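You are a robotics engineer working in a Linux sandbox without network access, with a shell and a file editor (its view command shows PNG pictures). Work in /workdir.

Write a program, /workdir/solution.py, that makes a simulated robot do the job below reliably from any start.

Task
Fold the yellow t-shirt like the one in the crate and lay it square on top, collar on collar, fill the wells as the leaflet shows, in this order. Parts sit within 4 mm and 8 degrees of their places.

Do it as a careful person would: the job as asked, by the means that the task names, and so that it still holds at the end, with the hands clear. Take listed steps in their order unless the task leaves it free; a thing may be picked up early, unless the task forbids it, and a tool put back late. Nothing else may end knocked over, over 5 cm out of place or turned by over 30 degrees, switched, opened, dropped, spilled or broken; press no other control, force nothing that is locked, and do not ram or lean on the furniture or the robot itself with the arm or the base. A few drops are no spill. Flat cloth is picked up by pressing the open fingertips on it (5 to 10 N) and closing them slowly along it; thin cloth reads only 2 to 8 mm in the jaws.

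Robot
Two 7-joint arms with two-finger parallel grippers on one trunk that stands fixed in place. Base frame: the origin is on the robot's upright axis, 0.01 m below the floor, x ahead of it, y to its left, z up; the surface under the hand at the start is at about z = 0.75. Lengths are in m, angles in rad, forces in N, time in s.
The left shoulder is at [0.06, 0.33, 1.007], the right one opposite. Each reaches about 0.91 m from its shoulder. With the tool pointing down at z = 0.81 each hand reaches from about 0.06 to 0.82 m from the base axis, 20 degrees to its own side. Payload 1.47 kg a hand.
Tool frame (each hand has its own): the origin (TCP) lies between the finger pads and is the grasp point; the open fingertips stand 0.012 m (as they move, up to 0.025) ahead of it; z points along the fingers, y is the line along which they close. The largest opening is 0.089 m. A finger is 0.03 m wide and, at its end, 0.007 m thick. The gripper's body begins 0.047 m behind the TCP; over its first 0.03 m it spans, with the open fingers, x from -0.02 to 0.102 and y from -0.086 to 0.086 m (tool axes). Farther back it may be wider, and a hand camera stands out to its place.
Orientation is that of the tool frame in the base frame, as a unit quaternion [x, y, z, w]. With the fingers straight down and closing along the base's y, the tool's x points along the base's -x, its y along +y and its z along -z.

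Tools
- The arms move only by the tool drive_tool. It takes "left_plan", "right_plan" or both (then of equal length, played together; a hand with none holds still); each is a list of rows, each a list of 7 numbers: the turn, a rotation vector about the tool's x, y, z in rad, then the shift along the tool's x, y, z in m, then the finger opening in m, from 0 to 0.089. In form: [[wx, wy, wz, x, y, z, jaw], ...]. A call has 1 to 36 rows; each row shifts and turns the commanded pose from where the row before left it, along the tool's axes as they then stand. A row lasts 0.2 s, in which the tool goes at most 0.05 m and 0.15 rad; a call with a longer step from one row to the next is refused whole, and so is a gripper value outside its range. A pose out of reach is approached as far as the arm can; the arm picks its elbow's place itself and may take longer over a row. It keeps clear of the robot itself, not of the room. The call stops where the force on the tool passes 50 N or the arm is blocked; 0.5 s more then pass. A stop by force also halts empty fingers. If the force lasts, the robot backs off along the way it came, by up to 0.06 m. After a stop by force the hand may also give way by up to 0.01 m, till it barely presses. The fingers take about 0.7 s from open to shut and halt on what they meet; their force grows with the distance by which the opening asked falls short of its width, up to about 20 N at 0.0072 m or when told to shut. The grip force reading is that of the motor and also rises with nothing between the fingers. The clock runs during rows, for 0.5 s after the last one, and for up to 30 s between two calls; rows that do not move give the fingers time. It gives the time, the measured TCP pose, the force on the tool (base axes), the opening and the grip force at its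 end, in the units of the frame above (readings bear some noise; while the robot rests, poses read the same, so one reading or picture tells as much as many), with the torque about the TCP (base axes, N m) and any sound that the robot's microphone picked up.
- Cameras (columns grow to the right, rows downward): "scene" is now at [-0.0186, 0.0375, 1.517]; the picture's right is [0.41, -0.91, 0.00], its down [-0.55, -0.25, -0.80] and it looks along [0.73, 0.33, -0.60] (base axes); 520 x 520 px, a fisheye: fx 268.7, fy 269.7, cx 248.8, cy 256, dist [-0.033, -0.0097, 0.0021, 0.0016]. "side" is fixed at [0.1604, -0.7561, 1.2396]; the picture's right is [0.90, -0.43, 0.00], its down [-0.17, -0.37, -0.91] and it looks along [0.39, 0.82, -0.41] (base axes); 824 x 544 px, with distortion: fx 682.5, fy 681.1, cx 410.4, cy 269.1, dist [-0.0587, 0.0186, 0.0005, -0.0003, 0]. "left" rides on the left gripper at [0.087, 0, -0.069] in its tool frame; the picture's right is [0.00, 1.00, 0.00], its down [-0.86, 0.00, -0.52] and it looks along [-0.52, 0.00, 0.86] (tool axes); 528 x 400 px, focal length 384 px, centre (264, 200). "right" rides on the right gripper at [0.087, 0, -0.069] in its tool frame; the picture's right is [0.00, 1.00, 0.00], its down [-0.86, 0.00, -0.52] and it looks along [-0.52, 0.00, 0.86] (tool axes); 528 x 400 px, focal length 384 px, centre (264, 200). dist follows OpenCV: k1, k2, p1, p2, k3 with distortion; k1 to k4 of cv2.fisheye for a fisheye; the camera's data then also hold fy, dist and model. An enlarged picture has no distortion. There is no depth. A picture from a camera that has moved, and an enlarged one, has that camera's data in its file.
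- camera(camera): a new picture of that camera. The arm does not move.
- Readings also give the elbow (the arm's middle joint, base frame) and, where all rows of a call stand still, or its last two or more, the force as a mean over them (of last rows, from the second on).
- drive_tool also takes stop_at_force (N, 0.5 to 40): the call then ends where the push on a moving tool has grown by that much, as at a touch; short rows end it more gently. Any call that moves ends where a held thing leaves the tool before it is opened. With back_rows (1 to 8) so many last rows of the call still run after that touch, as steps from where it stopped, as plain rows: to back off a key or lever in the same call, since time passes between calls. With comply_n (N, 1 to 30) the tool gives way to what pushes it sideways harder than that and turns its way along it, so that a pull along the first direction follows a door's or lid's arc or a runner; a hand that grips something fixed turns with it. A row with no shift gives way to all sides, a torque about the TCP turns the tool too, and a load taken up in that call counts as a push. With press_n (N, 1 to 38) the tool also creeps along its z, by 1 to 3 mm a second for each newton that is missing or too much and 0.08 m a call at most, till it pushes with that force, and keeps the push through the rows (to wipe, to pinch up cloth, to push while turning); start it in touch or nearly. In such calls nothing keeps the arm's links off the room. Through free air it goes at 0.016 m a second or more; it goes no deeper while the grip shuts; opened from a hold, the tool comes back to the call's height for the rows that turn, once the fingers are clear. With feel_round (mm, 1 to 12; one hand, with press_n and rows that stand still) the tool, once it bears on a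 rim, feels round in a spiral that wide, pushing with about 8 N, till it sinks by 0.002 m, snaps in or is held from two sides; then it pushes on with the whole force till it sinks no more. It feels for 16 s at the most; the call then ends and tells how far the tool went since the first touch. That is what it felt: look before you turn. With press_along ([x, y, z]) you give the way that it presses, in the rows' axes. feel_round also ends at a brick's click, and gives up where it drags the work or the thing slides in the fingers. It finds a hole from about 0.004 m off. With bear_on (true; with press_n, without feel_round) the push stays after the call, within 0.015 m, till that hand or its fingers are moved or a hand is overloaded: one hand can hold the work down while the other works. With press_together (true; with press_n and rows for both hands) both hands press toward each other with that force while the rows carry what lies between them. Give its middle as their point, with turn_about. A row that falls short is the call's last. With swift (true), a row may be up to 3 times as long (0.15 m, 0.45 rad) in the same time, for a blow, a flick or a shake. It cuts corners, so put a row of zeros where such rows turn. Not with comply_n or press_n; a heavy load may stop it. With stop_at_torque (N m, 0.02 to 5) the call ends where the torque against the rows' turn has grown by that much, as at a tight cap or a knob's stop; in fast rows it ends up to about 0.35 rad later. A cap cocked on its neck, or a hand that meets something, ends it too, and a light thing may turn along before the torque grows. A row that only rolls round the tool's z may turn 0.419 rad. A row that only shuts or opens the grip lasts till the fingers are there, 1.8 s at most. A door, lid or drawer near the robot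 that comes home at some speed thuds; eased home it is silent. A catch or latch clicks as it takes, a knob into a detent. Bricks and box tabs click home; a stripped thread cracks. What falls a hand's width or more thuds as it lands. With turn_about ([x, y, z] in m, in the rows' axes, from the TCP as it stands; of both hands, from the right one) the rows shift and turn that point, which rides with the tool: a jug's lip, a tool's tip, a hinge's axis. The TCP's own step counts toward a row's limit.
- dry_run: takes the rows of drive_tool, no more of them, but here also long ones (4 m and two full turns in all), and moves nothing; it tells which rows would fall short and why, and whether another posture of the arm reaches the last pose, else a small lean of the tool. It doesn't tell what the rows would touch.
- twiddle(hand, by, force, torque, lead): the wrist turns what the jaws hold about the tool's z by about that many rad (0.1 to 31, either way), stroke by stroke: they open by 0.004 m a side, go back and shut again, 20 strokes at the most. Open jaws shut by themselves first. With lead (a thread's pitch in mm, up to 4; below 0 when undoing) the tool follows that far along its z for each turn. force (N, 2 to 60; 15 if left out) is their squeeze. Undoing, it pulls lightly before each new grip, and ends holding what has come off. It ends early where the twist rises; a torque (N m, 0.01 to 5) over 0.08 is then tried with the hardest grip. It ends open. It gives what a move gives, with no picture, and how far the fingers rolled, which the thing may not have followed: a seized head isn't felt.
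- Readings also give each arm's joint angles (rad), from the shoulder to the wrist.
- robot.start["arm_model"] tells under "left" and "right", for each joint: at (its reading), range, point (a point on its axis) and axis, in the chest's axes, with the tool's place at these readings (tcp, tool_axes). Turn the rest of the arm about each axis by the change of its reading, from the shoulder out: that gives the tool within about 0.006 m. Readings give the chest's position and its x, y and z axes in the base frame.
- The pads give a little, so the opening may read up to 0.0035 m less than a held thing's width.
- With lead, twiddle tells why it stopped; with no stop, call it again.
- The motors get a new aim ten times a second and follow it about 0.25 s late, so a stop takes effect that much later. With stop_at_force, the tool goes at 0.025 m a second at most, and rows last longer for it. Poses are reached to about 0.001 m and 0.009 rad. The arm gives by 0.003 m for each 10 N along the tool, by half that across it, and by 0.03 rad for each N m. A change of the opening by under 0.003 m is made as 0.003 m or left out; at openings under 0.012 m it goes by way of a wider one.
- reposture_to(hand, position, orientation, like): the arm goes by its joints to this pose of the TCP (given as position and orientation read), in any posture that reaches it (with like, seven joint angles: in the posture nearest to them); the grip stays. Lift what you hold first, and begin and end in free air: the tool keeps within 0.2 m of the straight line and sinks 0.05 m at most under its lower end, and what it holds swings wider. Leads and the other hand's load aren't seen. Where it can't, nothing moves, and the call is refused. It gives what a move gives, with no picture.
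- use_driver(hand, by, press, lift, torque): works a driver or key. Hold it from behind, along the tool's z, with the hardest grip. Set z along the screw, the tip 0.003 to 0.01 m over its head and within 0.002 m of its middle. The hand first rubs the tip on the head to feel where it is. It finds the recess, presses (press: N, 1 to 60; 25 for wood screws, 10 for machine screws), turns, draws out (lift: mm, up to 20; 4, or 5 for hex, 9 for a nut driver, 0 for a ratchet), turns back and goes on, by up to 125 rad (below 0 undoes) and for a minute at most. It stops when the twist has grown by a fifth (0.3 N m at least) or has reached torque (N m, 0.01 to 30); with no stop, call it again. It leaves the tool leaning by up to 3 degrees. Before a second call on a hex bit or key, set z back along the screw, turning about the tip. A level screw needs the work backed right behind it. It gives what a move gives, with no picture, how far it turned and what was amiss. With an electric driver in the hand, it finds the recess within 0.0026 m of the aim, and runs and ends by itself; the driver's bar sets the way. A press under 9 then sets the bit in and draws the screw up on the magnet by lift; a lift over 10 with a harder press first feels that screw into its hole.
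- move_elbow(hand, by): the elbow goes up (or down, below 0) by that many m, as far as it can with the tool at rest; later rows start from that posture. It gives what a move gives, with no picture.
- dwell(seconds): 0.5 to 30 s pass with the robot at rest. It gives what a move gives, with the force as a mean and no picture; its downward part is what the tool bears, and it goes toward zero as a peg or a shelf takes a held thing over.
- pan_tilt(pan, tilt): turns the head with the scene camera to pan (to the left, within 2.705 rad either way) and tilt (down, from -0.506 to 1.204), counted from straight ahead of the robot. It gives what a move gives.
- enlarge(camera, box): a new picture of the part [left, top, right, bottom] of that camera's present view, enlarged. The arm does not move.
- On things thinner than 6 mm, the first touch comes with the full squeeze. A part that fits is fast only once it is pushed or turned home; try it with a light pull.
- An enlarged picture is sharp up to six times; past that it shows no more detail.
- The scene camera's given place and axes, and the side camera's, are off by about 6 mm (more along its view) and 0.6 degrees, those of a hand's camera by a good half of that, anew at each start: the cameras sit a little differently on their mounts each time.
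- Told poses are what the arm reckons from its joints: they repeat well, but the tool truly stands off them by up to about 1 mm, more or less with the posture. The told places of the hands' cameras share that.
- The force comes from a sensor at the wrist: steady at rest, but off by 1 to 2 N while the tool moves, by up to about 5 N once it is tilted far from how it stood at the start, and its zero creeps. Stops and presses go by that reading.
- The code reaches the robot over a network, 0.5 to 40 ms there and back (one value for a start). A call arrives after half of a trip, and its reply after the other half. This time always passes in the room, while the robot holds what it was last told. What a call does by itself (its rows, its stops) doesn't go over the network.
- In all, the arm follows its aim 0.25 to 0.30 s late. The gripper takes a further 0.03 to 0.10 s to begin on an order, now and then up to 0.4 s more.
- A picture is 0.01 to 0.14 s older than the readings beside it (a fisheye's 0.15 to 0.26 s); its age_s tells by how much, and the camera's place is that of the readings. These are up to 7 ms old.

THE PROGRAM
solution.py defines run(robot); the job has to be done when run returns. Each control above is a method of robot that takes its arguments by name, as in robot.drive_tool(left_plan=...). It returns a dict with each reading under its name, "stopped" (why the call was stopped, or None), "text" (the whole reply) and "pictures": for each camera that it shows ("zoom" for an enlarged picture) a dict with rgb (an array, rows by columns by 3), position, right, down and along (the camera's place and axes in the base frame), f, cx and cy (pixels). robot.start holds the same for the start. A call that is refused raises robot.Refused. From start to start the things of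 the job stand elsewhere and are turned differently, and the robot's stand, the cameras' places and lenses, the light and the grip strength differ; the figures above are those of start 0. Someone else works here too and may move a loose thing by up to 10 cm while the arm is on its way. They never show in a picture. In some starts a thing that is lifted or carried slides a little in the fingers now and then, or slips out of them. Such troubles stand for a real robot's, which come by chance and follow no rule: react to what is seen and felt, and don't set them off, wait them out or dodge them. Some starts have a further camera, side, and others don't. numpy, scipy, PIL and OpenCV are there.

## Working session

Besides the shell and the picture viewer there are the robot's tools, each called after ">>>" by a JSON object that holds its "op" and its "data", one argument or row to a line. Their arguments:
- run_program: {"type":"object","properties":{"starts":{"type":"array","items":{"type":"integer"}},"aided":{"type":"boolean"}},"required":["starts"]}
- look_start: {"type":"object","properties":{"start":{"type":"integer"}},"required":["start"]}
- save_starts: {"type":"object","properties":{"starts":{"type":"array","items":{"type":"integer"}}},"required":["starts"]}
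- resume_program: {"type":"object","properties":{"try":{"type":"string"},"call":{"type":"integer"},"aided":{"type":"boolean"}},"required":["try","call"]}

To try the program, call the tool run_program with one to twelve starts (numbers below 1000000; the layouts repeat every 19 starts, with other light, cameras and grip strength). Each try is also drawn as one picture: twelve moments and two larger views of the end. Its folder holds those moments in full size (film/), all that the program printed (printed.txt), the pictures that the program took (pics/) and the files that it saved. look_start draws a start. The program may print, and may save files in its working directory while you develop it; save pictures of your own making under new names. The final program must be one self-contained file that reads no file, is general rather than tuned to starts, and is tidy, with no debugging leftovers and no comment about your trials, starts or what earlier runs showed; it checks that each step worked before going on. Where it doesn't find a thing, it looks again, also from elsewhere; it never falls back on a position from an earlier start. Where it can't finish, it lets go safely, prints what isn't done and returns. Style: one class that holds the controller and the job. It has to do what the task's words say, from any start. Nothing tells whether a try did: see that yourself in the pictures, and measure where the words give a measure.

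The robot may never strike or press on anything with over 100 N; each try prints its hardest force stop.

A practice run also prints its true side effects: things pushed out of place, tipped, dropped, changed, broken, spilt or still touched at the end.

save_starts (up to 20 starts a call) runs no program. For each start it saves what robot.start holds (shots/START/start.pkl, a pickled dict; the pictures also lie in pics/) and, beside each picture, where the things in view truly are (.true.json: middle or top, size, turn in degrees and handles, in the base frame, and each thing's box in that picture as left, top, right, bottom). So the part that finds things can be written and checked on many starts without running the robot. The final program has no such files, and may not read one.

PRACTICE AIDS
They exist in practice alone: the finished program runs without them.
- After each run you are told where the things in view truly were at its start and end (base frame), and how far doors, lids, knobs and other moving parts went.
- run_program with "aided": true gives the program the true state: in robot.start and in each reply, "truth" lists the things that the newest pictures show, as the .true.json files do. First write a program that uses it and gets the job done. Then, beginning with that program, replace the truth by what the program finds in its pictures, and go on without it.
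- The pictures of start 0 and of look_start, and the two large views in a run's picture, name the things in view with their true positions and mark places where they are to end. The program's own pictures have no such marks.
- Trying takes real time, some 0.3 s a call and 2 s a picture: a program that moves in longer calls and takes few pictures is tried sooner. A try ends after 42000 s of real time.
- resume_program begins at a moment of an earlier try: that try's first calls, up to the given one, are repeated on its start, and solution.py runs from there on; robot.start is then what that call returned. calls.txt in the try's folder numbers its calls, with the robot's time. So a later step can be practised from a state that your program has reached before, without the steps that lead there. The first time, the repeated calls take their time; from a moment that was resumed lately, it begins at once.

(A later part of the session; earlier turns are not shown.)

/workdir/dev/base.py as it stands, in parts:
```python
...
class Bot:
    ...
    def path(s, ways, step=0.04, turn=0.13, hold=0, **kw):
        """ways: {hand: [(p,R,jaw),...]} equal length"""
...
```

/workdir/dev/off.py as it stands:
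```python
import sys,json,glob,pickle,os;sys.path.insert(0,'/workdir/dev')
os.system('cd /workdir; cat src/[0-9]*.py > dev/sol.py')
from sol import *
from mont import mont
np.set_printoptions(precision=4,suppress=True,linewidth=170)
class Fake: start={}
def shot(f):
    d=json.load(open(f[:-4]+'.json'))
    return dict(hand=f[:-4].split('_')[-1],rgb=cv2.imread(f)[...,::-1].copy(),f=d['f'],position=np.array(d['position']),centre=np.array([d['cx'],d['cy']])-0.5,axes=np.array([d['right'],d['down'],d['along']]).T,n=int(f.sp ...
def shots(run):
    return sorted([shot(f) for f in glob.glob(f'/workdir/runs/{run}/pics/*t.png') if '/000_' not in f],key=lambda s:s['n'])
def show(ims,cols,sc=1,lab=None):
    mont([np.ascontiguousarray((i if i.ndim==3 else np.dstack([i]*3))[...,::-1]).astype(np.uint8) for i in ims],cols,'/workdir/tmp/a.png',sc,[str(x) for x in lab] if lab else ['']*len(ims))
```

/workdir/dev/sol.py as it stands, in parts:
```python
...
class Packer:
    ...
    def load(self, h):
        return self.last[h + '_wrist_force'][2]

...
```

```bash
cd /workdir; cat dev/base.py dev/lib2.py dev/lib3.py
```

```text
import time, json
import numpy as np, cv2
from scipy.spatial.transform import Rotation as Rot
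DOWN = Rot.from_quat([1, 0, 0, 0])
SH={'left':np.array([0.06,0.33,1.007]),'right':np.array([0.06,-0.33,1.007])}
def tool(yaw=0.0, lean=0.0, lean_dir=None):
    """yaw: heading of +x tool; lean: fingers lean toward lean_dir."""
    if lean_dir is None: lean_dir = yaw
    ax = np.array([np.sin(lean_dir), -np.cos(lean_dir), 0])
    return Rot.from_rotvec(ax * lean) * Rot.from_euler('z', yaw) * DOWN
class Bot:
    def __init__(s, robot):
        s.r = robot; s.last = robot.start; s.t0 = time.time()
        s.jaw = {h: (0.089 if s.last[h + '_grip_width'] > 0.085 else 0.0 if s.last[h + '_grip_force'] > 5 else s.last[h + '_grip_width']) for h in ('left', 'right')}
    def pose(s, h):
        return np.array(s.last[h + '_position']), Rot.from_quat(s.last[h + '_orientation'])
    def log(s, *a):
        print('[%.0f|%.1f]' % (time.time() - s.t0, s.last['time']), *a, flush=True)
    def st(s, h='left'):
        l = s.last
        s.log(h, l[h + '_position'], 'F', l[h + '_wrist_force'], 'w', l[h + '_grip_width'], l[h + '_grip_force'])
    def path(s, ways, step=0.04, turn=0.13, hold=0, **kw):
        """ways: {hand: [(p,R,jaw),...]} equal length"""
        cur = {h: s.pose(h) for h in ways}; rows = {h: [] for h in ways}
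        n = len(next(iter(ways.values())))
        steps = step if isinstance(step, (list, tuple)) else [step] * n
        for i in range(n):
            tg = {}; k = 1
            for h in ways:
                p, R, j = (list(ways[h][i]) + [None, None])[:3]
                p = cur[h][0] if p is None else np.array(p, float); R = cur[h][1] if R is None else R
                j = s.jaw[h] if j is None else j
                tg[h] = p, R, j
                k = max(k, int(np.ceil(np.linalg.norm(p - cur[h][0]) / steps[i] - 1e-9)), int(np.ceil((cur[h][1].inv() * R).magnitude() / turn)))
            for h in ways:
                p0, R0 = cur[h]; p, R, j = tg[h]; w = (R0.inv() * R).as_rotvec() / k
                for m in range(k):
                    Rm = R0 * Rot.from_rotvec(w * m)
                    rows[h].append([*map(float, w), *map(float, Rm.inv().apply((p - p0) / k)), float(s.jaw[h] + (j - s.jaw[h]) * (m + 1) / k)])
                cur[h] = p, R; s.jaw[h] = j
        for h in ways:
            rows[h] += [[0] * 6 + [s.jaw[h]]] * hold
            for r in rows[h]: r[6] = min(0.089, max(0.0, r[6]))
        N = len(rows[h])
        for a in range(0, N, 36):
            s.last = s.r.drive_tool(**{h + '_plan': rows[h][a:a + 36] for h in ways}, **kw)
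            if s.last['stopped']:
                s.log('STOP', s.last['stopped'][:90]) if 'asked' not in s.last['stopped'] else 0; break
        return s.last
    def go(s, h, p=None, R=None, j=None, **kw):
        return s.path({h: [(p, R, j)]}, **kw)
    def pic(s, c):
        r = s.r.camera(camera=c)
        s.truth = r.get('truth')
        return r['pictures'][c]
    def shirt(s):
        t = s.truth
        if t:
            for x in (t['things'] if isinstance(t, dict) else t):
                if x['name'] == 'yellow t-shirt':
                    s.log({k: v for k, v in x.items() if k not in ('name', 'box', 'corners')}); return x
    def pinch(s, h, xy, R, zt, opening=0.04, press=7, z0=0.04):
        s.path({h: [([*xy, zt + 0.12], R, opening), ([*xy, zt + z0], R, opening)]})
        s.go(h, [*xy, zt], stop_at_force=4, step=0.005); s.st(h)
        n = 8
        s.last = s.r.drive_tool(**{h + '_plan': [[0] * 6 + [opening]] * 2 + [[0] * 6 + [opening * (1 - (i + 1) / n)] for i in range(n)] + [[0] * 7]}, press_n=press)
        s.jaw[h] = 0; s.st(h)

    def az(s, h, p):
        return float(np.arctan2(p[1] - SH[h][1], p[0] - SH[h][0]))
    def home(s, h, p, R):
        s.last = s.r.reposture_to(hand=h, position=list(map(float, p)), orientation=list(map(float, R.as_quat())), like=[s.az(h, p), 0.0, 0, 1.5, 0, 1.0, 0])
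        s.log(h, s.last[h + '_joint angles'])
    def wrist_d(s, h, p, R):
        z = R.apply([0, 0, 1]); v = np.array(p) - 0.247 * z - SH[h]
        a = v @ z
        return float(np.hypot(a, np.linalg.norm(v - a * z) - 0.076))
    def reach(s, h, p, yaw, lean=0.0):
        while lean < 1.6 and s.wrist_d(h, p, tool(yaw, lean, s.az(h, p))) > 0.62: lean += 0.03
        return tool(yaw, lean, s.az(h, p))
    def top(s, h, xy, z=1.3, yaw=0.0):
        R = tool(yaw, 0.543)
        s.go(h, np.array([*xy, z]) - R.apply([0.087, 0, -0.069]), R, 0.089)
        return s.pic(h)
    def things(s):
        return {x['name']: x for x in s.truth}
    def frame(s):
        import sys, os
        sys.path.insert(0, '/workdir/dev')
        from truth import truth
        s.start = int(os.getcwd().split('start')[-1].split('_')[0])
        T = truth(s.start % 19 or 19)
        s.pic('scene')
        c = T['gift crate']; s.a = np.radians(c['yaw'] + 90)
        s.zt = [x for x in s.r.start['truth'] + s.truth if x['name'] in ('coffee tin', 'honey jar', 'soap carton')][0]['foot_top_z'][0]
        s.ev = np.array([np.cos(s.a), np.sin(s.a)]); s.eu = np.array([-np.sin(s.a), np.cos(s.a)])
        s.o = np.array(c['centre'][:2]) + 0.185 * s.eu - 0.29 * s.ev
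        x = [x for x in s.r.start['truth'] + s.truth if x['name'] in ('coffee tin', 'nut tin', 'soap carton')][0]
        s.o += np.array(x['centre'][:2]) - T[x['name']]['centre'][:2]
    def W(s, u, v, z=None):
        p = s.o + u * s.eu + v * s.ev
        return p if z is None else np.array([*p, s.zt + z])
    def tip(s, w):
        return 0.012 + np.sqrt(0.055**2 - (w / 2 - 0.009)**2) - 0.042
    def tcp(s, xy, z, yaw, w=0.0, h='left', lean=0.0):
        """pose that puts the lowest fingertip point at height z over the table"""
        xy = np.array(xy, float); d = xy - SH[h][:2]; xy -= unit(d) * max(0, np.linalg.norm(d) - 0.845)
        R = s.reach(h, [*(xy - 0.01 * unit(d)), s.zt + max(z, 0.04) + 0.024], yaw, lean)
        low = abs(R.apply([0.015, 0, 0])[2]) + abs(R.apply([0, w / 2 + 0.004, 0])[2])
        return np.array([*xy, s.zt + z + low]) - R.apply([0, 0, s.tip(w)]), R
    def nip(s, xy, yaw, w=0.05, h='left', z0=0.02, extra=0.001, lift=0.02):
        s.path({h: [(*s.tcp(xy, 0.10, yaw, w, h), w), s.tcp(xy, z0, yaw, w, h)]})
        s.go(h, s.tcp(xy, -0.003, yaw, w, h)[0], stop_at_force=4, step=0.005); s.st(h)
        p, R = s.pose(h); f = s.last[h + '_wrist_force'][2]
        p = p - [0, 0, extra + max(0, 4 - f) * 0.0003]
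        ways = [(p, R, w)] + [(p + [0, 0, s.tip(x) - s.tip(w)], R, x) for x in np.linspace(w, 0, 6)[1:]]
        s.path({h: ways}); s.st(h)
        return s.last[h + '_grip_width']
    def views(s, xy, name, n=3):
        out = []
        for du, dv, z in [(0, 0, 0.62), (0.07, 0, 0.56), (-0.07, 0, 0.56), (0, 0.07, 0.52)][:n]:
            c = np.array([*(np.array(xy) + du * s.eu + (dv - 0.06) * s.ev), s.zt + z])
            lean = 0.543
            while s.wrist_d('left', c - tool(s.a, lean).apply([0.087, 0, -0.069]), tool(s.a, lean)) > 0.62:
                c[:2] -= 0.01 * s.ev; lean += 0.01 / z
            R = tool(s.a, lean)
            s.go('left', c - R.apply([0.087, 0, -0.069]), R, 0.089)
            out.append(s.pic('left'))
        t = s.shirt()
        import pickle
        pickle.dump(dict(pics=out, truth=t, zt=s.zt, o=s.o, a=s.a), open(name + '.pkl', 'wb'))
        s.pics = out
        return out[0], t
    def outline(s, pic):
        im, XY = ortho(pic, s.zt + 0.005, 0.3, 1.0, s.o[1] + 0.01, s.o[1] + 0.85, 0.002)
        m = yellow(im)
        return XY[m > 0]
    def observe(s, name, uv=(0.4, 0.27)):
        pic, t = s.views(s.W(*uv), name, 4)
        U, V = np.meshgrid(np.arange(0.82, 0.0, -0.002), np.arange(0.6, -0.02, -0.002))
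        XY = s.o + U[..., None] * s.eu + V[..., None] * s.ev
        h, q = relief(s.pics, XY, s.zt)
        def at(z):
            uv = project(pic, np.dstack([XY, s.zt + z])).astype(np.float32) - 0.5
            return cv2.remap(pic['rgb'], uv[..., 0], uv[..., 1], cv2.INTER_LINEAR)
        m = yellow(at(0 * h + 0.004))
        ring = (cv2.dilate(m, np.ones((61, 61))) > cv2.dilate(m, np.ones((15, 15)))) & (q > 0.4) & (V > 0.03)
        A = np.stack([U, V, 1 + 0 * U], -1); ok = ring & (abs(h) < 0.011)
        for _ in range(3):
            pl = A @ np.linalg.lstsq(A[ok], h[ok], rcond=None)[0]; ok = ring & (abs(h - pl) < 0.003)
        m = m & yellow(at(np.where(m, h, pl)))
        s.UV = np.dstack([U, V]); s.h = h - pl; s.m = m
        s.P = s.UV[m > 0]
        return t
    def uv(s, p):
        d = np.array(p[:2]) - s.o
        return np.array([d @ s.eu, d @ s.ev])
    def height(s, uv, r=0.02):
        return float(np.percentile(s.h[np.linalg.norm(s.UV - uv, axis=-1) < r], 80))
    def yaw_close(s, d):
        """yaw that closes the fingers along bench direction d"""
        return s.a + wrap(ang([d[1], d[0]]) + np.pi / 2)
    def drag(s, g, d, pts, w=0.05, step=0.04):
        yaw = s.yaw_close(d)
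        s.log('drag', np.round(g, 3), np.round(pts, 3).tolist())
        ok = s.nip(s.W(*g), yaw, w, z0=0.012 + 0.3 * s.height(g)) > 0.0008
        if ok:
            s.path({'left': [s.tcp(s.W(*p[:2]), p[2], yaw + (p[3] if len(p) > 3 else 0)) for p in pts]}, step=step); s.st()
        p, R = s.pose('left')
        s.path({'left': [(p, R, 0.03), (p + [0, 0, 0.1], R, 0.04)]})
        return ok
    def grip_pose(s, h, xy, yaw, w=0.05):
        """lean only about the closing axis; deviate in yaw if need be"""
        best = None
        for dy in np.arange(-1.6, 1.61, 0.1):
            y = s.az(h, xy) + wrap(yaw + dy - s.az(h, xy))
            for lean in np.arange(0, 1.01, 0.05):
                R = tool(y, lean); p = np.array([*xy, s.zt + 0.015 * np.sin(lean)]) - R.apply([0, 0, s.tip(w)])
                if max(s.wrist_d(h, p, R), s.wrist_d(h, p + [0, 0, 0.06], R)) < 0.632:
                    c = abs(dy) + 1.5 * lean
                    if best is None or c < best[0]: best = c, p, R, y, lean
                    break
        return best and best[1:]
    def nips(s, G, w=0.05, rows=2, force=6):
        """G: {hand:(uv, closing dir)}"""
        P = {h: s.grip_pose(h, s.W(*g), s.yaw_close(d), w) for h, (g, d) in G.items()}
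        s.log('nips', {h: (np.round(G[h][0], 3), P[h] and np.round(P[h][2:], 2)) for h in G})
        if not all(P.values()): return False
        up = lambda z: np.array([0, 0, z])
        hs = {h: s.height(G[h][0]) if hasattr(s, 'h') else 0.03 for h in G}
        s.path({h: [(P[h][0] + up(0.07), P[h][1], w), (P[h][0] + up(0.008 + 0.3 * hs[h]),)] for h in G})
        for h in G:
            s.go(h, P[h][0] - up(0.004), stop_at_force=3, step=0.005)
        Q = {h: s.pose(h)[0] - up(max(0, force - s.last[h + '_wrist_force'][2]) * 0.0003) for h in G}
        for h in G: s.st(h)
        s.path({h: [(Q[h], None, w)] + [(Q[h] + up(s.tip(x) - s.tip(w)), None, x) for x in np.linspace(w, 0, rows + 1)[1:]] for h in G})
        for h in G: s.st(h)
        s.yaws = {**getattr(s, 'yaws', {}), **{h: P[h][2] for h in G}}
        return all(s.last[h + '_grip_width'] > 0.0008 for h in G)
    def let_go(s, hs, w=0.03):
        s.path({h: [(s.pose(h)[0] + [0, 0, 0.002], None, w), (s.pose(h)[0] + [0, 0, 0.004], None, w), (s.pose(h)[0] + [0, 0, 0.09], None, w)] for h in hs})
    def corner(s, e, inset=0.018):
        e = s.P[np.argmin(np.linalg.norm(s.P - e, axis=1))]
        d = unit(e - s.P[np.linalg.norm(s.P - e, axis=1) < 0.05].mean(0))
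        return e - d * inset, d
    def park(s):
        s.go('right', [0.45, -0.3, 1.05], tool(0.3, 0.3))
def wrap(a, per=np.pi):
    return (a + per / 2) % per - per / 2
def ang(v):
    return float(np.arctan2(v[1], v[0]))
def unit(v):
    v = np.asarray(v, float); return v / np.linalg.norm(v)
TPL = np.array([[-0.16, 0], [0.16, 0], [0.258, 0.365], [-0.258, 0.365], [0, 0.455]])
def rot(a): return np.array([[np.cos(a), -np.sin(a)], [np.sin(a), np.cos(a)]])
def rigid(A, B):
    a, b = A - A.mean(0), B - B.mean(0)
    Q = rot(np.arctan2((a[:, 0] * b[:, 1] - a[:, 1] * b[:, 0]).sum(), (a * b).sum()))
    return lambda p: (np.array(p) - A.mean(0)) @ Q.T + B.mean(0)
def keys(b, t):
    return np.array([b.uv(c) - [0, max(0, b.zt - c[2])] for c in t['own_corners'] + [t['neck']]])
def move(b, g, d, w, q, top=None, stroke=None, end=0.01, h='left', force=5):
    if not b.nips({h: (g, d)}, w, 1, force=force):
        b.let_go([h]); return False
    top = 0.42 * np.linalg.norm(q - g) if top is None else top; y = b.yaws[h]
    pts = [(g + (q - g) * f, end + top * z) for f, z in [(0.04, 0.25), (0.18, 0.65), (0.5, 1), (0.82, 0.65), (1, 0)]]
    b.path({h: [b.tcp(b.W(*x), z, y, h=h) for x, z in pts]}, step=0.049); b.st(h)
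    if stroke is None:
        b.let_go([h])
    else:
        b.path({h: [(*b.tcp(b.W(*q), 0.008, y, 0.02, h), 0.02), b.tcp(b.W(*q), 0.007, y, 0.02, h), b.tcp(b.W(*(q + stroke)), 0.007, y, 0.02, h), b.tcp(b.W(*(q + stroke)), 0.09, y, 0.02, h)]}, step=0.03)
    return True

def lay(b, e, d, y, pre, L=0.56, h='left'):
    b.path({h: pre + [b.tcp(b.W(*(e - L * d)), L + 0.02, y, h=h), b.tcp(b.W(*(e - 0.57 * L * d)), 0.52 * L, y, h=h), b.tcp(b.W(*(e - 0.08 * d)), 0.04, y, h=h), b.tcp(b.W(*e), 0.012, y, h=h)]}, step=0.1, turn=0.3, swift=True); b.st(h)
    b.let_go([h])
def first(b, robot, e, al, dy):
    b.truth = robot.start['truth']; t = b.shirt()
    m = np.array(t['centre'][:2]); c = np.array(t['own_corners'][3][:2])
    a = ang(c - m) - np.arctan2(145, -10)
    b.home('right', [0.4, -0.35, 1.1], tool(0, 0.3))
    b.home('left', [0.5, 0.35, 1.15], tool(0, 0.54))
    b.last = robot.pan_tilt(pan=0.6, tilt=0.8)
    g = m + rot(a) @ [-0.012, 0.135]; yaw = wrap(a)
    b.nips({'left': (b.uv(g), [np.cos(a - b.a), -np.sin(a - b.a)])}, 0.06, 1)
    lay(b, np.array(e), np.array([-np.cos(al), np.sin(al)]), b.a + al + dy, [b.tcp(g, 0.1, yaw)])
def safe(p): return np.array([np.clip(p[0], 0.03, 0.8), np.clip(p[1], 0.012, 0.5)])
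HS = ('left', 'right')
def first2(b, robot, e, al, dy, sgn):
    b.truth = robot.start['truth']; t = b.shirt()
    m = np.array(t['centre'][:2]); c = np.array(t['own_corners'][3][:2])
    a = ang(c - m) - np.arctan2(145, -10)
    b.home('right', [0.4, -0.35, 1.1], tool(0, 0.3))
    b.home('left', [0.5, 0.35, 1.15], tool(0, 0.54))
    b.last = robot.pan_tilt(pan=0.5, tilt=0.8)
    g = m + rot(a) @ [-0.012, 0.135]; yaw = wrap(a)
    b.nips({'left': (b.uv(g), [np.cos(a - b.a), -np.sin(a - b.a)])}, 0.06, 1)
    d = np.array([np.cos(al), -np.sin(al)]); y = b.a + al + dy + sgn * np.pi; e = np.array(e)
    q = b.W(0.35, 0.08)
    b.path({'left': [b.tcp(g, 0.1, yaw), b.tcp((g + q) / 2, 0.45, yaw + 0.3 * (y - yaw)), b.tcp(q, 0.58, yaw + 0.65 * (y - yaw)), b.tcp(b.W(*(e - 0.56 * d)), 0.58, y)]}, step=0.049, turn=0.148, hold=4)
    b.pic('scene')
    lay(b, e, d, y, [])
    b.path({'left': [b.tcp(b.W(*e), 0.25, y / 2), b.tcp(b.W(0.4, 0.2), 0.4, 0.0)]}, step=0.14, turn=0.44, swift=True)
def pair(b, c, span, z, ys, lean=0.0, ax=(1, 0)):
    return {h: b.tcp(b.W(*(np.array(c) + s * span / 2 * np.array(ax))), z, ys[h], h=h, lean=lean) for h, s in zip(HS, (1, -1))}
def both(b, L, **kw):
    r = b.path({h: [x[h] for x in L] for h in HS}, **kw)
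    b.log('err', [np.round(b.pose(h)[0] - L[-1][h][0], 3) for h in HS], [b.last[h + '_wrist_force'] for h in HS], [b.last[h + '_grip_width'] for h in HS])
def turn_to(b, G, ys, z=0.12):
    b.path({h: [(*b.tcp(b.W(*G[h]), z, ys[h], h=h), 0.05)] for h in G}, step=0.12, turn=0.4, swift=True)
def nips2(b, G, ys, w=0.05, force=5, z=0.0):
    P = {h: b.tcp(b.W(*G[h]), z, ys[h], w, h) for h in G}; up = lambda z: np.array([0, 0, z])
    b.log('nips', G, ys)
    turn_to(b, G, ys)
    b.path({h: [(P[h][0] + up(0.018), P[h][1], w)] for h in G})
    for h in G: b.go(h, P[h][0] - up(0.004), stop_at_force=3, step=0.005)
    Q = {h: b.pose(h)[0] - up((force - b.last[h + '_wrist_force'][2]) * 0.0003) for h in G}
    for h in G: b.st(h)
    b.path({h: [(Q[h], None, w), (Q[h] + up(b.tip(0) - b.tip(w)), None, 0.0)] for h in G})
    for h in G: b.st(h)
def away(b):
    b.path({'right': [([0.42, -0.3, 1.05], tool(0, 0.2))], 'left': [b.tcp(b.W(0.35, 0.2), 0.4, b.a)]}, step=0.12, turn=0.4, swift=True)
def press(b, g, q, w=0.085, force=4, dyaw=0.0, h='left', y=None):
    y = b.a if y is None else y; turn_to(b, {h: g}, {h: y}); lean = 0.0
    def at(p, yy, z):
        R = tool(yy, lean); return b.W(*p, z + 0.015 * np.sin(lean)) - R.apply([0, 0, b.tip(w)]), R, w
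    while lean < 1 and max(b.wrist_d(h, *at(g, y, 0)[:2]), b.wrist_d(h, *at(q, y + dyaw, 0)[:2])) > 0.63: lean += 0.04
    b.go(h, *at(g, y, 0.025)); b.go(h, at(g, y, -0.004)[0], stop_at_force=3, step=0.005); b.st(h)
    z = b.pose(h)[0][2] - at(g, y, 0)[0][2] - (force - b.last[h + '_wrist_force'][2]) * 0.0003
    b.go(h, *at(g, y, z)); b.st(h)
    def finish(step=0.015):
        b.path({h: [at(q, y + dyaw, z)]}, step=step, turn=0.08); b.st(h)
        b.go(h, *at(q, y + dyaw, 0.08))
    return finish
def edge_nip(b, h, g, y, w, force, lo, hi):
    up = lambda z: np.array([0, 0, z]); P = b.tcp(b.W(*g), 0, y, w, h)
    b.go(h, P[0] + up(0.02), P[1], w); b.go(h, P[0] - up(0.004), stop_at_force=2, step=0.005)
    z = b.pose(h)[0][2] - P[0][2] + b.last[h + '_wrist_force'][2] * 0.0003; z0 = z; z -= force * 0.0003
    for n in range(4):
        b.path({h: [(P[0] + up(z), None, w), (P[0] + up(z + b.tip(0) - b.tip(w)), None, 0.0), (P[0] + up(z + 0.012), None, 0.0)]})
        x = b.last[h + '_grip_width']; b.log('EDGE', h, round(z0, 4), round(z, 4), x)
        if lo < x < hi: return True
        z += 0.0012 if x > hi else -0.0008
        b.path({h: [(P[0] + up(0.015), None, w), (P[0] + up(0.035), None, w)]})
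    return False
```

```bash
cd /workdir && cat dev/cam.py dev/e12.py dev/e13.py dev/show.py dev/mont.py
```

```text
import json, glob, pickle
import numpy as np, cv2
def load(path):
    d = json.load(open(path[:-4] + '.json'))
    d = {k: (np.array(v) if isinstance(v, list) else v) for k, v in d.items()}
    d['rgb'] = cv2.imread(path)[:, :, ::-1].copy()
    return d
def project(pic, P):
    d = np.asarray(P, float) - pic['position']
    x, y, z = d @ pic['right'], d @ pic['down'], d @ pic['along']
    if pic.get('model') == 'fisheye':
        r = np.hypot(x, y) + 1e-12; t = np.arctan2(r, z); k = pic['dist']
        s = t * (1 + k[0] * t**2 + k[1] * t**4 + k[2] * t**6 + k[3] * t**8) / r
        u, v = x * s, y * s
    else:
        z = np.maximum(z, 1e-6); u, v = x / z, y / z
        if pic.get('model') == 'radial':
            k = pic['dist']; r2 = np.minimum(u * u + v * v, 1); s = 1 + k[0] * r2 + k[1] * r2**2
            u, v = u * s, v * s
    return np.stack([pic['f'] * u + pic['cx'], pic.get('fy', pic['f']) * v + pic['cy']], -1)
def ortho(pic, z, x0, x1, y0, y1, res):
    xs = np.arange(x1, x0, -res); ys = np.arange(y1, y0, -res)
    X, Y = np.meshgrid(xs, ys, indexing='ij')
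    uv = project(pic, np.stack([X, Y, np.zeros_like(X) + z], -1)).astype(np.float32) - 0.5
    return cv2.remap(pic['rgb'], uv[..., 0], uv[..., 1], cv2.INTER_LINEAR), np.stack([X, Y], -1)
def yellow(rgb):
    h = cv2.cvtColor(cv2.GaussianBlur(rgb, (0, 0), 0.8), cv2.COLOR_RGB2HSV)
    H, S = h[..., 0], h[..., 1]
    y = ((H >= 16) & (H <= 33) & (S > 118) & (h[..., 2] > 40)).astype(np.uint8)
    near = cv2.morphologyEx(y, cv2.MORPH_CLOSE, cv2.getStructuringElement(cv2.MORPH_ELLIPSE, (81, 81)))
    m = y | (cv2.dilate(near, np.ones((7, 7))) & (((H > 27) & (H < 80) & (S > 70)) | (((H < 16) | (H > 170)) & (S > 125))))
    m = cv2.morphologyEx(m, cv2.MORPH_OPEN, np.ones((3, 3)))
    cs, _ = cv2.findContours(m, cv2.RETR_EXTERNAL, cv2.CHAIN_APPROX_NONE)
    m = np.zeros_like(m); cv2.drawContours(m, [max(cs, key=cv2.contourArea)], -1, 1, -1)
    return m
def fingers(pic):
    m = np.ones(pic['rgb'].shape[:2], np.float32)
    for s in (1, -1):
        P = np.array([[-300, 400], [-300, 340], [-222, 245], [-150, 245], [-122, 330], [-135, 400]]) * [s, 1] + [264, 0]
        cv2.fillPoly(m, [P.astype(np.int32)], 0)
    return m
def relief(pics, XY, zt, zs=np.arange(-0.012, 0.09, 0.003), sig=2.0):
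    G = []
    for p in pics:
        g = np.log(p['rgb'][..., :2].astype(np.float32).sum(-1) + 20)
        g = cv2.GaussianBlur(g, (0, 0), 0.6) - cv2.GaussianBlur(g, (0, 0), 2.0)
        g = g / np.sqrt(cv2.GaussianBlur(g * g, (0, 0), 2.0) + 0.004**2)
        G.append(np.dstack([g, fingers(p)]))
    C = []
    for z in zs:
        P = np.dstack([XY, np.full(XY.shape[:2], zt + z)])
        s = s2 = n = 0
        for p, g in zip(pics, G):
            uv = project(p, P).astype(np.float32) - 0.5
            w = cv2.remap(g, uv[..., 0], uv[..., 1], cv2.INTER_CUBIC)
            ok = (w[..., 1] > 0.99).astype(np.float32); v = w[..., 0] * ok
            s = s + v; s2 = s2 + v * v; n = n + ok
        C.append(cv2.GaussianBlur(s * s - s2, (0, 0), sig) / (cv2.GaussianBlur(s2 * np.maximum(n - 1, 0), (0, 0), sig) + 0.05))
    C = np.array(C); k = np.clip(C.argmax(0), 1, len(zs) - 2)
    a, b, c = (np.take_along_axis(C, (k + i)[None], 0)[0] for i in (-1, 0, 1))
    h = zs[k] + (zs[1] - zs[0]) * np.clip(0.5 * (a - c) / np.minimum(a - 2 * b + c, -1e-6), -1, 1)
    return cv2.medianBlur(h.astype(np.float32), 5), b
def run(robot):
    b = Bot(robot); b.frame()
    k = [5, 8, 12, 43, 15, 16, 18, 24, 27, 31, 34, 35].index(b.start)
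    first2(b, robot, [0.66, 0.21], 0.05, 0.15, -1)
    C = keys(b, b.observe('s1')); uc = 0.33
    (gl, dl), (gr, dr) = b.corner(C[3], 0.008), b.corner(C[2], 0.008)
    ys = dict(left=b.yaw_close(dl), right=b.yaw_close(dr))
    nips2(b, dict(left=safe(gl), right=safe(gr)), ys)
    y2 = dict(left=b.a, right=b.a)
    both(b, [pair(b, (gl + gr) / 2, min(0.44, np.linalg.norm(gl - gr)), 0.1, ys, ax=unit(gl - gr)), pair(b, (uc, 0.2), 0.43, 0.43, y2)], step=0.049)
    both(b, [pair(b, (uc, 0.2), 0.53, 0.43, y2)], stop_at_force=3)
    sp = np.linalg.norm(np.subtract(*[b.pose(h)[0] + b.pose(h)[1].apply([0, 0, 0.024]) for h in HS])) - 0.015; b.log('span', sp)
    vh = 0.375
    both(b, [pair(b, (uc, vh), sp, 0.40, y2)], hold=3)
    both(b, [pair(b, (uc, vh - 0.01), sp, 0.36, y2), pair(b, (uc, vh - 0.19), sp, 0.18, y2, 0.4), pair(b, (uc, vh - 0.32), sp, 0.05, y2, 0.4), pair(b, (uc, vh - 0.355), sp, 0.012, y2, 0.3)], step=0.049)
    b.let_go(HS); away(b)
    C = keys(b, b.observe('s2', (uc, 0.25))); f = rigid(TPL[:4], C[:4])
    if np.linalg.norm(f(TPL[:4]) - C[:4], axis=1).max() > 0.05: return
    up = f([0, 1]) - f([0, 0]); yn = (C[4] - f([0, 0])) @ up
    g = f([0, 0.09]); D = 0.025 - f([0, 0.47])[1]
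    fin = press(b, g, g + [0, D], force=7)
    turn_to(b, dict(right=(0.1, 0.0)), dict(right=1.3), 0.25)
    if k % 3 < 2:
        g = f([0, yn + [0.02, -0.03][k % 3]]); press(b, g, np.array([g[0], -0.06]), h='right', force=[1.5, 3][k // 6], y=b.a + np.pi)(0.025)
    else:
        g = f([0.075, yn + 0.035]); y = b.a + 1.57; turn_to(b, dict(right=g), dict(right=y))
        edge_nip(b, 'right', g, y, 0.035, 2, 0.0006, 0.0052)
        b.path({'right': [b.tcp(b.W(g[0], v), z, y, h='right') for v, z in [(0.04, 0.05), (0, 0.06), (-0.04, 0.02)]]}); b.let_go(['right'])
    b.pic('scene')
    turn_to(b, dict(right=(0.1, 0.0)), dict(right=1.0), 0.25); fin(); away(b)
    C = keys(b, b.observe('s4', (uc, 0.25))); f = rigid(TPL[[0, 1, 4]], C[[0, 1, 4]])
    if np.linalg.norm(f(TPL) - C, axis=1).max() > 0.05: return
    def side(sgn, x):
        move(b, safe(f([sgn * (x[0] - 0.004), x[1]])), f([-sgn, 0]) - f([0, 0]), 0.05, safe(f([sgn * (0.222 - x[0]), x[1]])), None, None, end=0.014)
    up = f([0, 1]) - f([0, 0]); ex = f([1, 0]) - f([0, 0]); Q = (b.P - f([0, 0])) @ np.array([ex, up]).T
    for sgn in (1, -1):
        side(sgn, (np.max(sgn * Q[abs(Q[:, 1] - 0.07) < 0.01, 0]) - 0.005, 0.07))
        p = Q[np.argmax(sgn * Q[:, 0])]; side(sgn, (abs(p[0]) - 0.01, p[1] - 0.005))
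    C = keys(b, b.observe('f1', (uc, 0.25)))
    Q = (b.P - f([0, 0])) @ np.array([ex, up]).T; x = 0.088; Q[:, 0] -= (x0 := (C[4] - f([0, 0])) @ ex)
    yt = np.mean([Q[abs(Q[:, 0] - s * x) < 0.005, 1].max() for s in (1, -1)]) - 0.012
    nips2(b, dict(left=safe(f([x0 - x, yt])), right=safe(f([x0 + x, yt]))), y3, 0.06)
    c = f([x0, yt]); c1 = c + [-0.06, -0.17]; top = [0.07, 0.13][(k // 3) % 2]; D = 0.44
    both(b, [pair(b, c, 2 * x, 0.03, y3, ax=-ex), pair(b, c1, 2 * x, 0.04, y3)] + [pair(b, c1 + [0.02 * s, D * s], 2 * x, z, y3) for s, z in [(0.08, 0.7 * top), (0.3, top), (0.75, top), (0.93, 0.06), (1, 0.02)]], step=0.04)
    b.pic('scene'); b.let_go(HS); away(b)
    b.observe('f2', (uc, 0.25))
    v0, v1 = np.percentile(b.P[:, 1], [1, 99]); G = {}
    if abs(v1 - v0 - 0.245) > 0.06: return
    for h, v in zip(HS, (v0 + 0.025, v1 - 0.055)):
        G[h] = np.array([b.P[abs(b.P[:, 1] - v) < 0.01, 0].min() + 0.008, v])
    y4 = dict(left=b.a, right=b.a)
    nips2(b, G, y4, 0.06)
    c = (G['left'] + G['right']) / 2; ax = unit(G['left'] - G['right']); sp = np.linalg.norm(G['left'] - G['right']); e = np.array([-0.135 - 0.1075 + 0.02, 0.29 - 0.015])
    both(b, [pair(b, c + [0.01, 0], sp, 0.08, y4, ax=ax), pair(b, (0.05, e[1]), sp, 0.12, y4, ax=(0, -1)), pair(b, e + [0.05, 0], sp, 0.09, y4, ax=(0, -1)), pair(b, e, sp, 0.045, y4, ax=(0, -1))], step=0.03)
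    b.pic('scene'); b.let_go(HS); away(b)
    b.views(b.W(-0.08, 0.29), 'c1', 2)
def setup(robot, src):
    b = Bot(robot); d = pickle.load(open('/workdir/runs/%s/s1.pkl' % src, 'rb'))
    b.o, b.a, b.zt = d['o'], d['a'], d['zt']; b.ev = np.array([np.cos(b.a), np.sin(b.a)]); b.eu = np.array([-b.ev[1], b.ev[0]])
    return b
def run(robot):
    b = setup(robot, '014_start43'); uc = 0.33
    b.pic('left'); C = keys(b, b.shirt()); f = rigid(TPL, C)
    up = f([0, 1]) - f([0, 0]); ex = f([1, 0]) - f([0, 0]); b.log(np.round((C - f([0, 0])) @ np.array([ex, up]).T, 3))
    def side(sgn, x):
        move(b, safe(f([sgn * (x[0] - 0.004), x[1]])), f([-sgn, 0]) - f([0, 0]), 0.05, safe(f([sgn * (0.222 - x[0]), x[1]])), None, None, end=0.014)
    for sgn in (1, -1):
        side(sgn, (0.167, 0.07)); side(sgn, (0.245, 0.34))
    C = keys(b, b.observe('f1', (uc, 0.25)))
    y3 = dict(left=b.a + 1.57, right=b.a - 1.57)
    Q = (b.P - f([0, 0])) @ np.array([ex, up]).T; x = 0.088; Q[:, 0] -= (x0 := (C[4] - f([0, 0])) @ ex)
    yt = np.mean([Q[abs(Q[:, 0] - s * x) < 0.005, 1].max() for s in (1, -1)]) - 0.012
    nips2(b, dict(left=safe(f([x0 - x, yt])), right=safe(f([x0 + x, yt]))), y3, 0.06)
    c = f([x0, yt]); c1 = c + [-0.06, -0.17]; top = 0.11; D = 0.44
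    both(b, [pair(b, c, 2 * x, 0.03, y3, ax=-ex), pair(b, c1, 2 * x, 0.04, y3)]); b.pic('scene')
    both(b, [pair(b, c1 + [0.02 * s, D * s], 2 * x, z, y3) for s, z in [(0.08, 0.7 * top), (0.3, top), (0.5, top)]], step=0.04); b.pic('scene')
    both(b, [pair(b, c1 + [0.02 * s, D * s], 2 * x, z, y3) for s, z in [(0.75, top), (0.93, 0.06), (1, 0.02)]], step=0.04)
    b.pic('scene'); b.let_go(HS); away(b)
    b.observe('f2', (uc, 0.25))
import sys,os;sys.path.insert(0,'/workdir/dev')
from cam import *;from mont import mont
def view(f,res=0.002,marks=True,v0=-0.03,v1=0.47,k=0):
    if not os.path.exists(f): return np.zeros((10,10,3),np.uint8)
    d=pickle.load(open(f,'rb'));o=d['o']+0.4*np.array([-np.sin(d['a']),0])
    x1,y1=o[0]+v1,o[1]+0.8
    im,_=ortho(d['pics'][k],d['zt']+0.005,o[0]+v0,x1,o[1]+0.02,y1,res);im=im[:,:,::-1].copy()
    t=d.get('truth')
    if t and marks:
        for p,n in zip(t['own_corners']+[t['neck']],['H0','H1','S0','S1','N']):
            q=(int((y1-p[1])/res),int((x1-p[0])/res))
            cv2.circle(im,q,3,(255,0,0),-1);cv2.putText(im,'%s:%d'%(n,(p[2]-d['zt'])*1000),(q[0]+3,q[1]),0,0.35,(255,0,0),1)
        cv2.putText(im,'%.2f'%t['lies_open'],(im.shape[1]-40,14),0,0.5,(255,255,255),1)
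    return im
if __name__=='__main__':
    run=sys.argv[1];starts=sys.argv[2].split(',');names=sys.argv[3].split(',');cols=int(sys.argv[4]);res=float(sys.argv[5]);v1=float(sys.argv[6]) if len(sys.argv)>6 else 0.47
    mont([view(f'/workdir/runs/{run}_start{s}/{n}.pkl',res,v1=v1) for s in starts for n in names],cols,'/workdir/tmp/a.png',1,[f'{s} {n}' for s in starts for n in names])
import sys,cv2,numpy as np
def mont(ims,cols,out,scale=1.0,labels=None):
    ims=[cv2.imread(i) if isinstance(i,str) else i for i in ims]
    ims=[cv2.resize(i,None,fx=scale,fy=scale,interpolation=cv2.INTER_AREA if scale<1 else cv2.INTER_CUBIC) for i in ims]
    h=max(i.shape[0] for i in ims);w=max(i.shape[1] for i in ims)
    rows=(len(ims)+cols-1)//cols
    M=np.zeros((rows*h,cols*w,3),np.uint8)
    for k,i in enumerate(ims):
        if i.ndim==2: i=cv2.cvtColor(i,cv2.COLOR_GRAY2BGR)
        M[k//cols*h:k//cols*h+i.shape[0],k%cols*w:k%cols*w+i.shape[1]]=i
        if labels: cv2.putText(M,str(labels[k]),(k%cols*w+4,k//cols*h+18),0,0.6,(255,0,255),2)
    cv2.imwrite(out,M)
if __name__=='__main__':
    import os
    out=sys.argv[1];cols=int(sys.argv[2]);sc=float(sys.argv[3])
    mont(sys.argv[4:],cols,out,sc,[os.path.basename(a)[:-4] for a in sys.argv[4:]])
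```

View /workdir/start0/pics/000_scene.png

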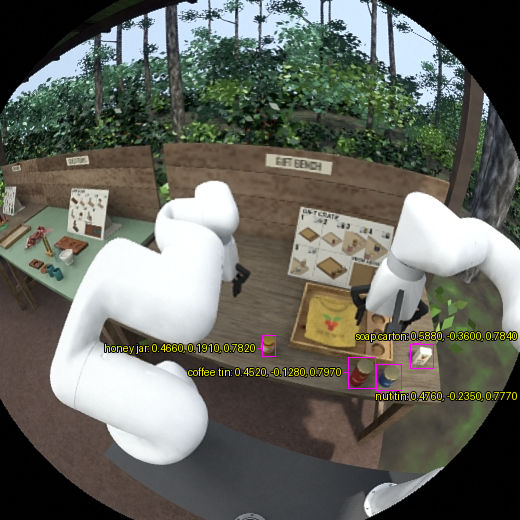

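```bash
cd /workdir && cat > tmp/v.py <<'E'
import sys;sys.path.insert(0,'dev')
from off import *
D=pickle.load(open('runs/017_start2/d.pkl','rb'))
ims=[s['rgb'] for k in ('left','right','wells') for s in D[k]]
show(ims,3,1)
E
python3 tmp/v.py; cat shots/2/pics/*.true.json | head -c 2500; ls shots shots/2 shots/2/pics; cat dev/truth.py
```

```text
{"time_s": 0.0, "things": [{"name": "yellow t-shirt", "centre": [0.602, 0.454, 0.763], "corners": [[0.715, 0.495, 0.74], [0.58, 0.602, 0.745], [0.48, 0.414, 0.742], [0.616, 0.321, 0.767]], "top_z": 0.817, "own_corners": [[0.548, 0.428, 0.743], [0.572, 0.476, 0.739], [0.614, 0.421, 0.738], [0.592, 0.599, 0.744]], "lies_open": 0.2, "neck": [0.64, 0.494, 0.739], "box": [384, 163, 528, 308]}, {"name": "coffee tin", "centre": [0.542, -0.254, 0.785], "size": [0.052, 0.052, 0.095], "yaw": 74.0, "tilt": 0, "foot_top_z": [0.737, 0.832]}, {"name": "honey jar", "centre": [0.542, 0.045, 0.77], "size": [0.044, 0.044, 0.065], "yaw": -117.0, "tilt": 0, "foot_top_z": [0.737, 0.802], "box": [149, 190, 193, 246]}, {"name": "nut tin", "centre": [0.546, -0.369, 0.765], "size": [0.056, 0.056, 0.056], "yaw": -167.0, "tilt": 0, "foot_top_z": [0.737, 0.793]}, {"name": "soap carton", "centre": [0.532, -0.102, 0.772], "size": [0.05, 0.028, 0.07], "yaw": -70.0, "tilt": 0, "foot_top_z": [0.737, 0.807], "box": [10, 183, 84, 243]}, {"name": "gift crate", "centre": [0.757, -0.174, 0.755], "size": [0.37, 0.31, 0.036], "yaw": -89.0, "tilt": 0, "foot_top_z": [0.737, 0.773], "box": [0, 238, 183, 396]}, {"name": "folded yellow t-shirt", "centre": [0.753, -0.124, 0.755], "size": [0.215, 0.244, 0.021], "yaw": -89.0, "tilt": 0, "foot_top_z": [0.745, 0.766], "box": [0, 265, 157, 371]}]}{"time_s": 0.0, "things": [{"name": "yellow t-shirt", "centre": [0.602, 0.454, 0.763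], "corners": [[0.715, 0.495, 0.74], [0.58, 0.602, 0.745], [0.48, 0.414, 0.742], [0.616, 0.321, 0.767]], "top_z": 0.817, "own_corners": [[0.548, 0.428, 0.743], [0.572, 0.476, 0.739], [0.614, 0.421, 0.738], [0.592, 0.599, 0.744]], "lies_open": 0.2, "neck": [0.64, 0.494, 0.739]}, {"name": "coffee tin", "centre": [0.542, -0.254, 0.785], "size": [0.052, 0.052, 0.095], "yaw": 74.0, "tilt": 0, "foot_top_z": [0.737, 0.832], "box": [165, 152, 241, 262]}, {"name": "honey jar", "centre": [0.542, 0.045, 0.77], "size": [0.044, 0.044, 0.065], "yaw": -117.0, "tilt": 0, "foot_top_z": [0.737, 0.802], "box": [502, 157, 528, 214]}, {"name": "nut tin", "centre": [0.546, -0.369, 0.765], "size": [0.056, 0.056, 0.056], "yaw": -167.0, "tilt": 0, "foot_top_z": [0.737, 0.793], "box": [35, 155, 124, 239]}, {"name": "soap carton", "centre": [0.532, -0.102, 0.772], "size": [0.05, 0.028, 0.07], "yaw": -70.0, "tilt": 0, "foot_top_z": [0.737, 0.807], "box": [346, 147, 429, 228]}, {"name": "gift crate", "centre": [0.757, -0.174, 0.755], "size": [0.37, 0.31, 0.036shots:
0
1
10
11
12
13
14
15
16
17
18
19
2
3
4
5
6
7
8
9

shots/2:
pics
start.pkl

shots/2/pics:
000_left.json
000_left.png
000_left.true.json
000_right.json
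000_right.png
000_right.true.json
000_scene.json
000_scene.png
000_scene.true.json
000_side.json
000_side.png
000_side.true.json
import json,glob
def truth(i):
    T={}
    for f in glob.glob(f'/workdir/shots/{i}/pics/*.true.json'):
        for t in json.load(open(f))['things']: T[t['name']]=t
    return T
```

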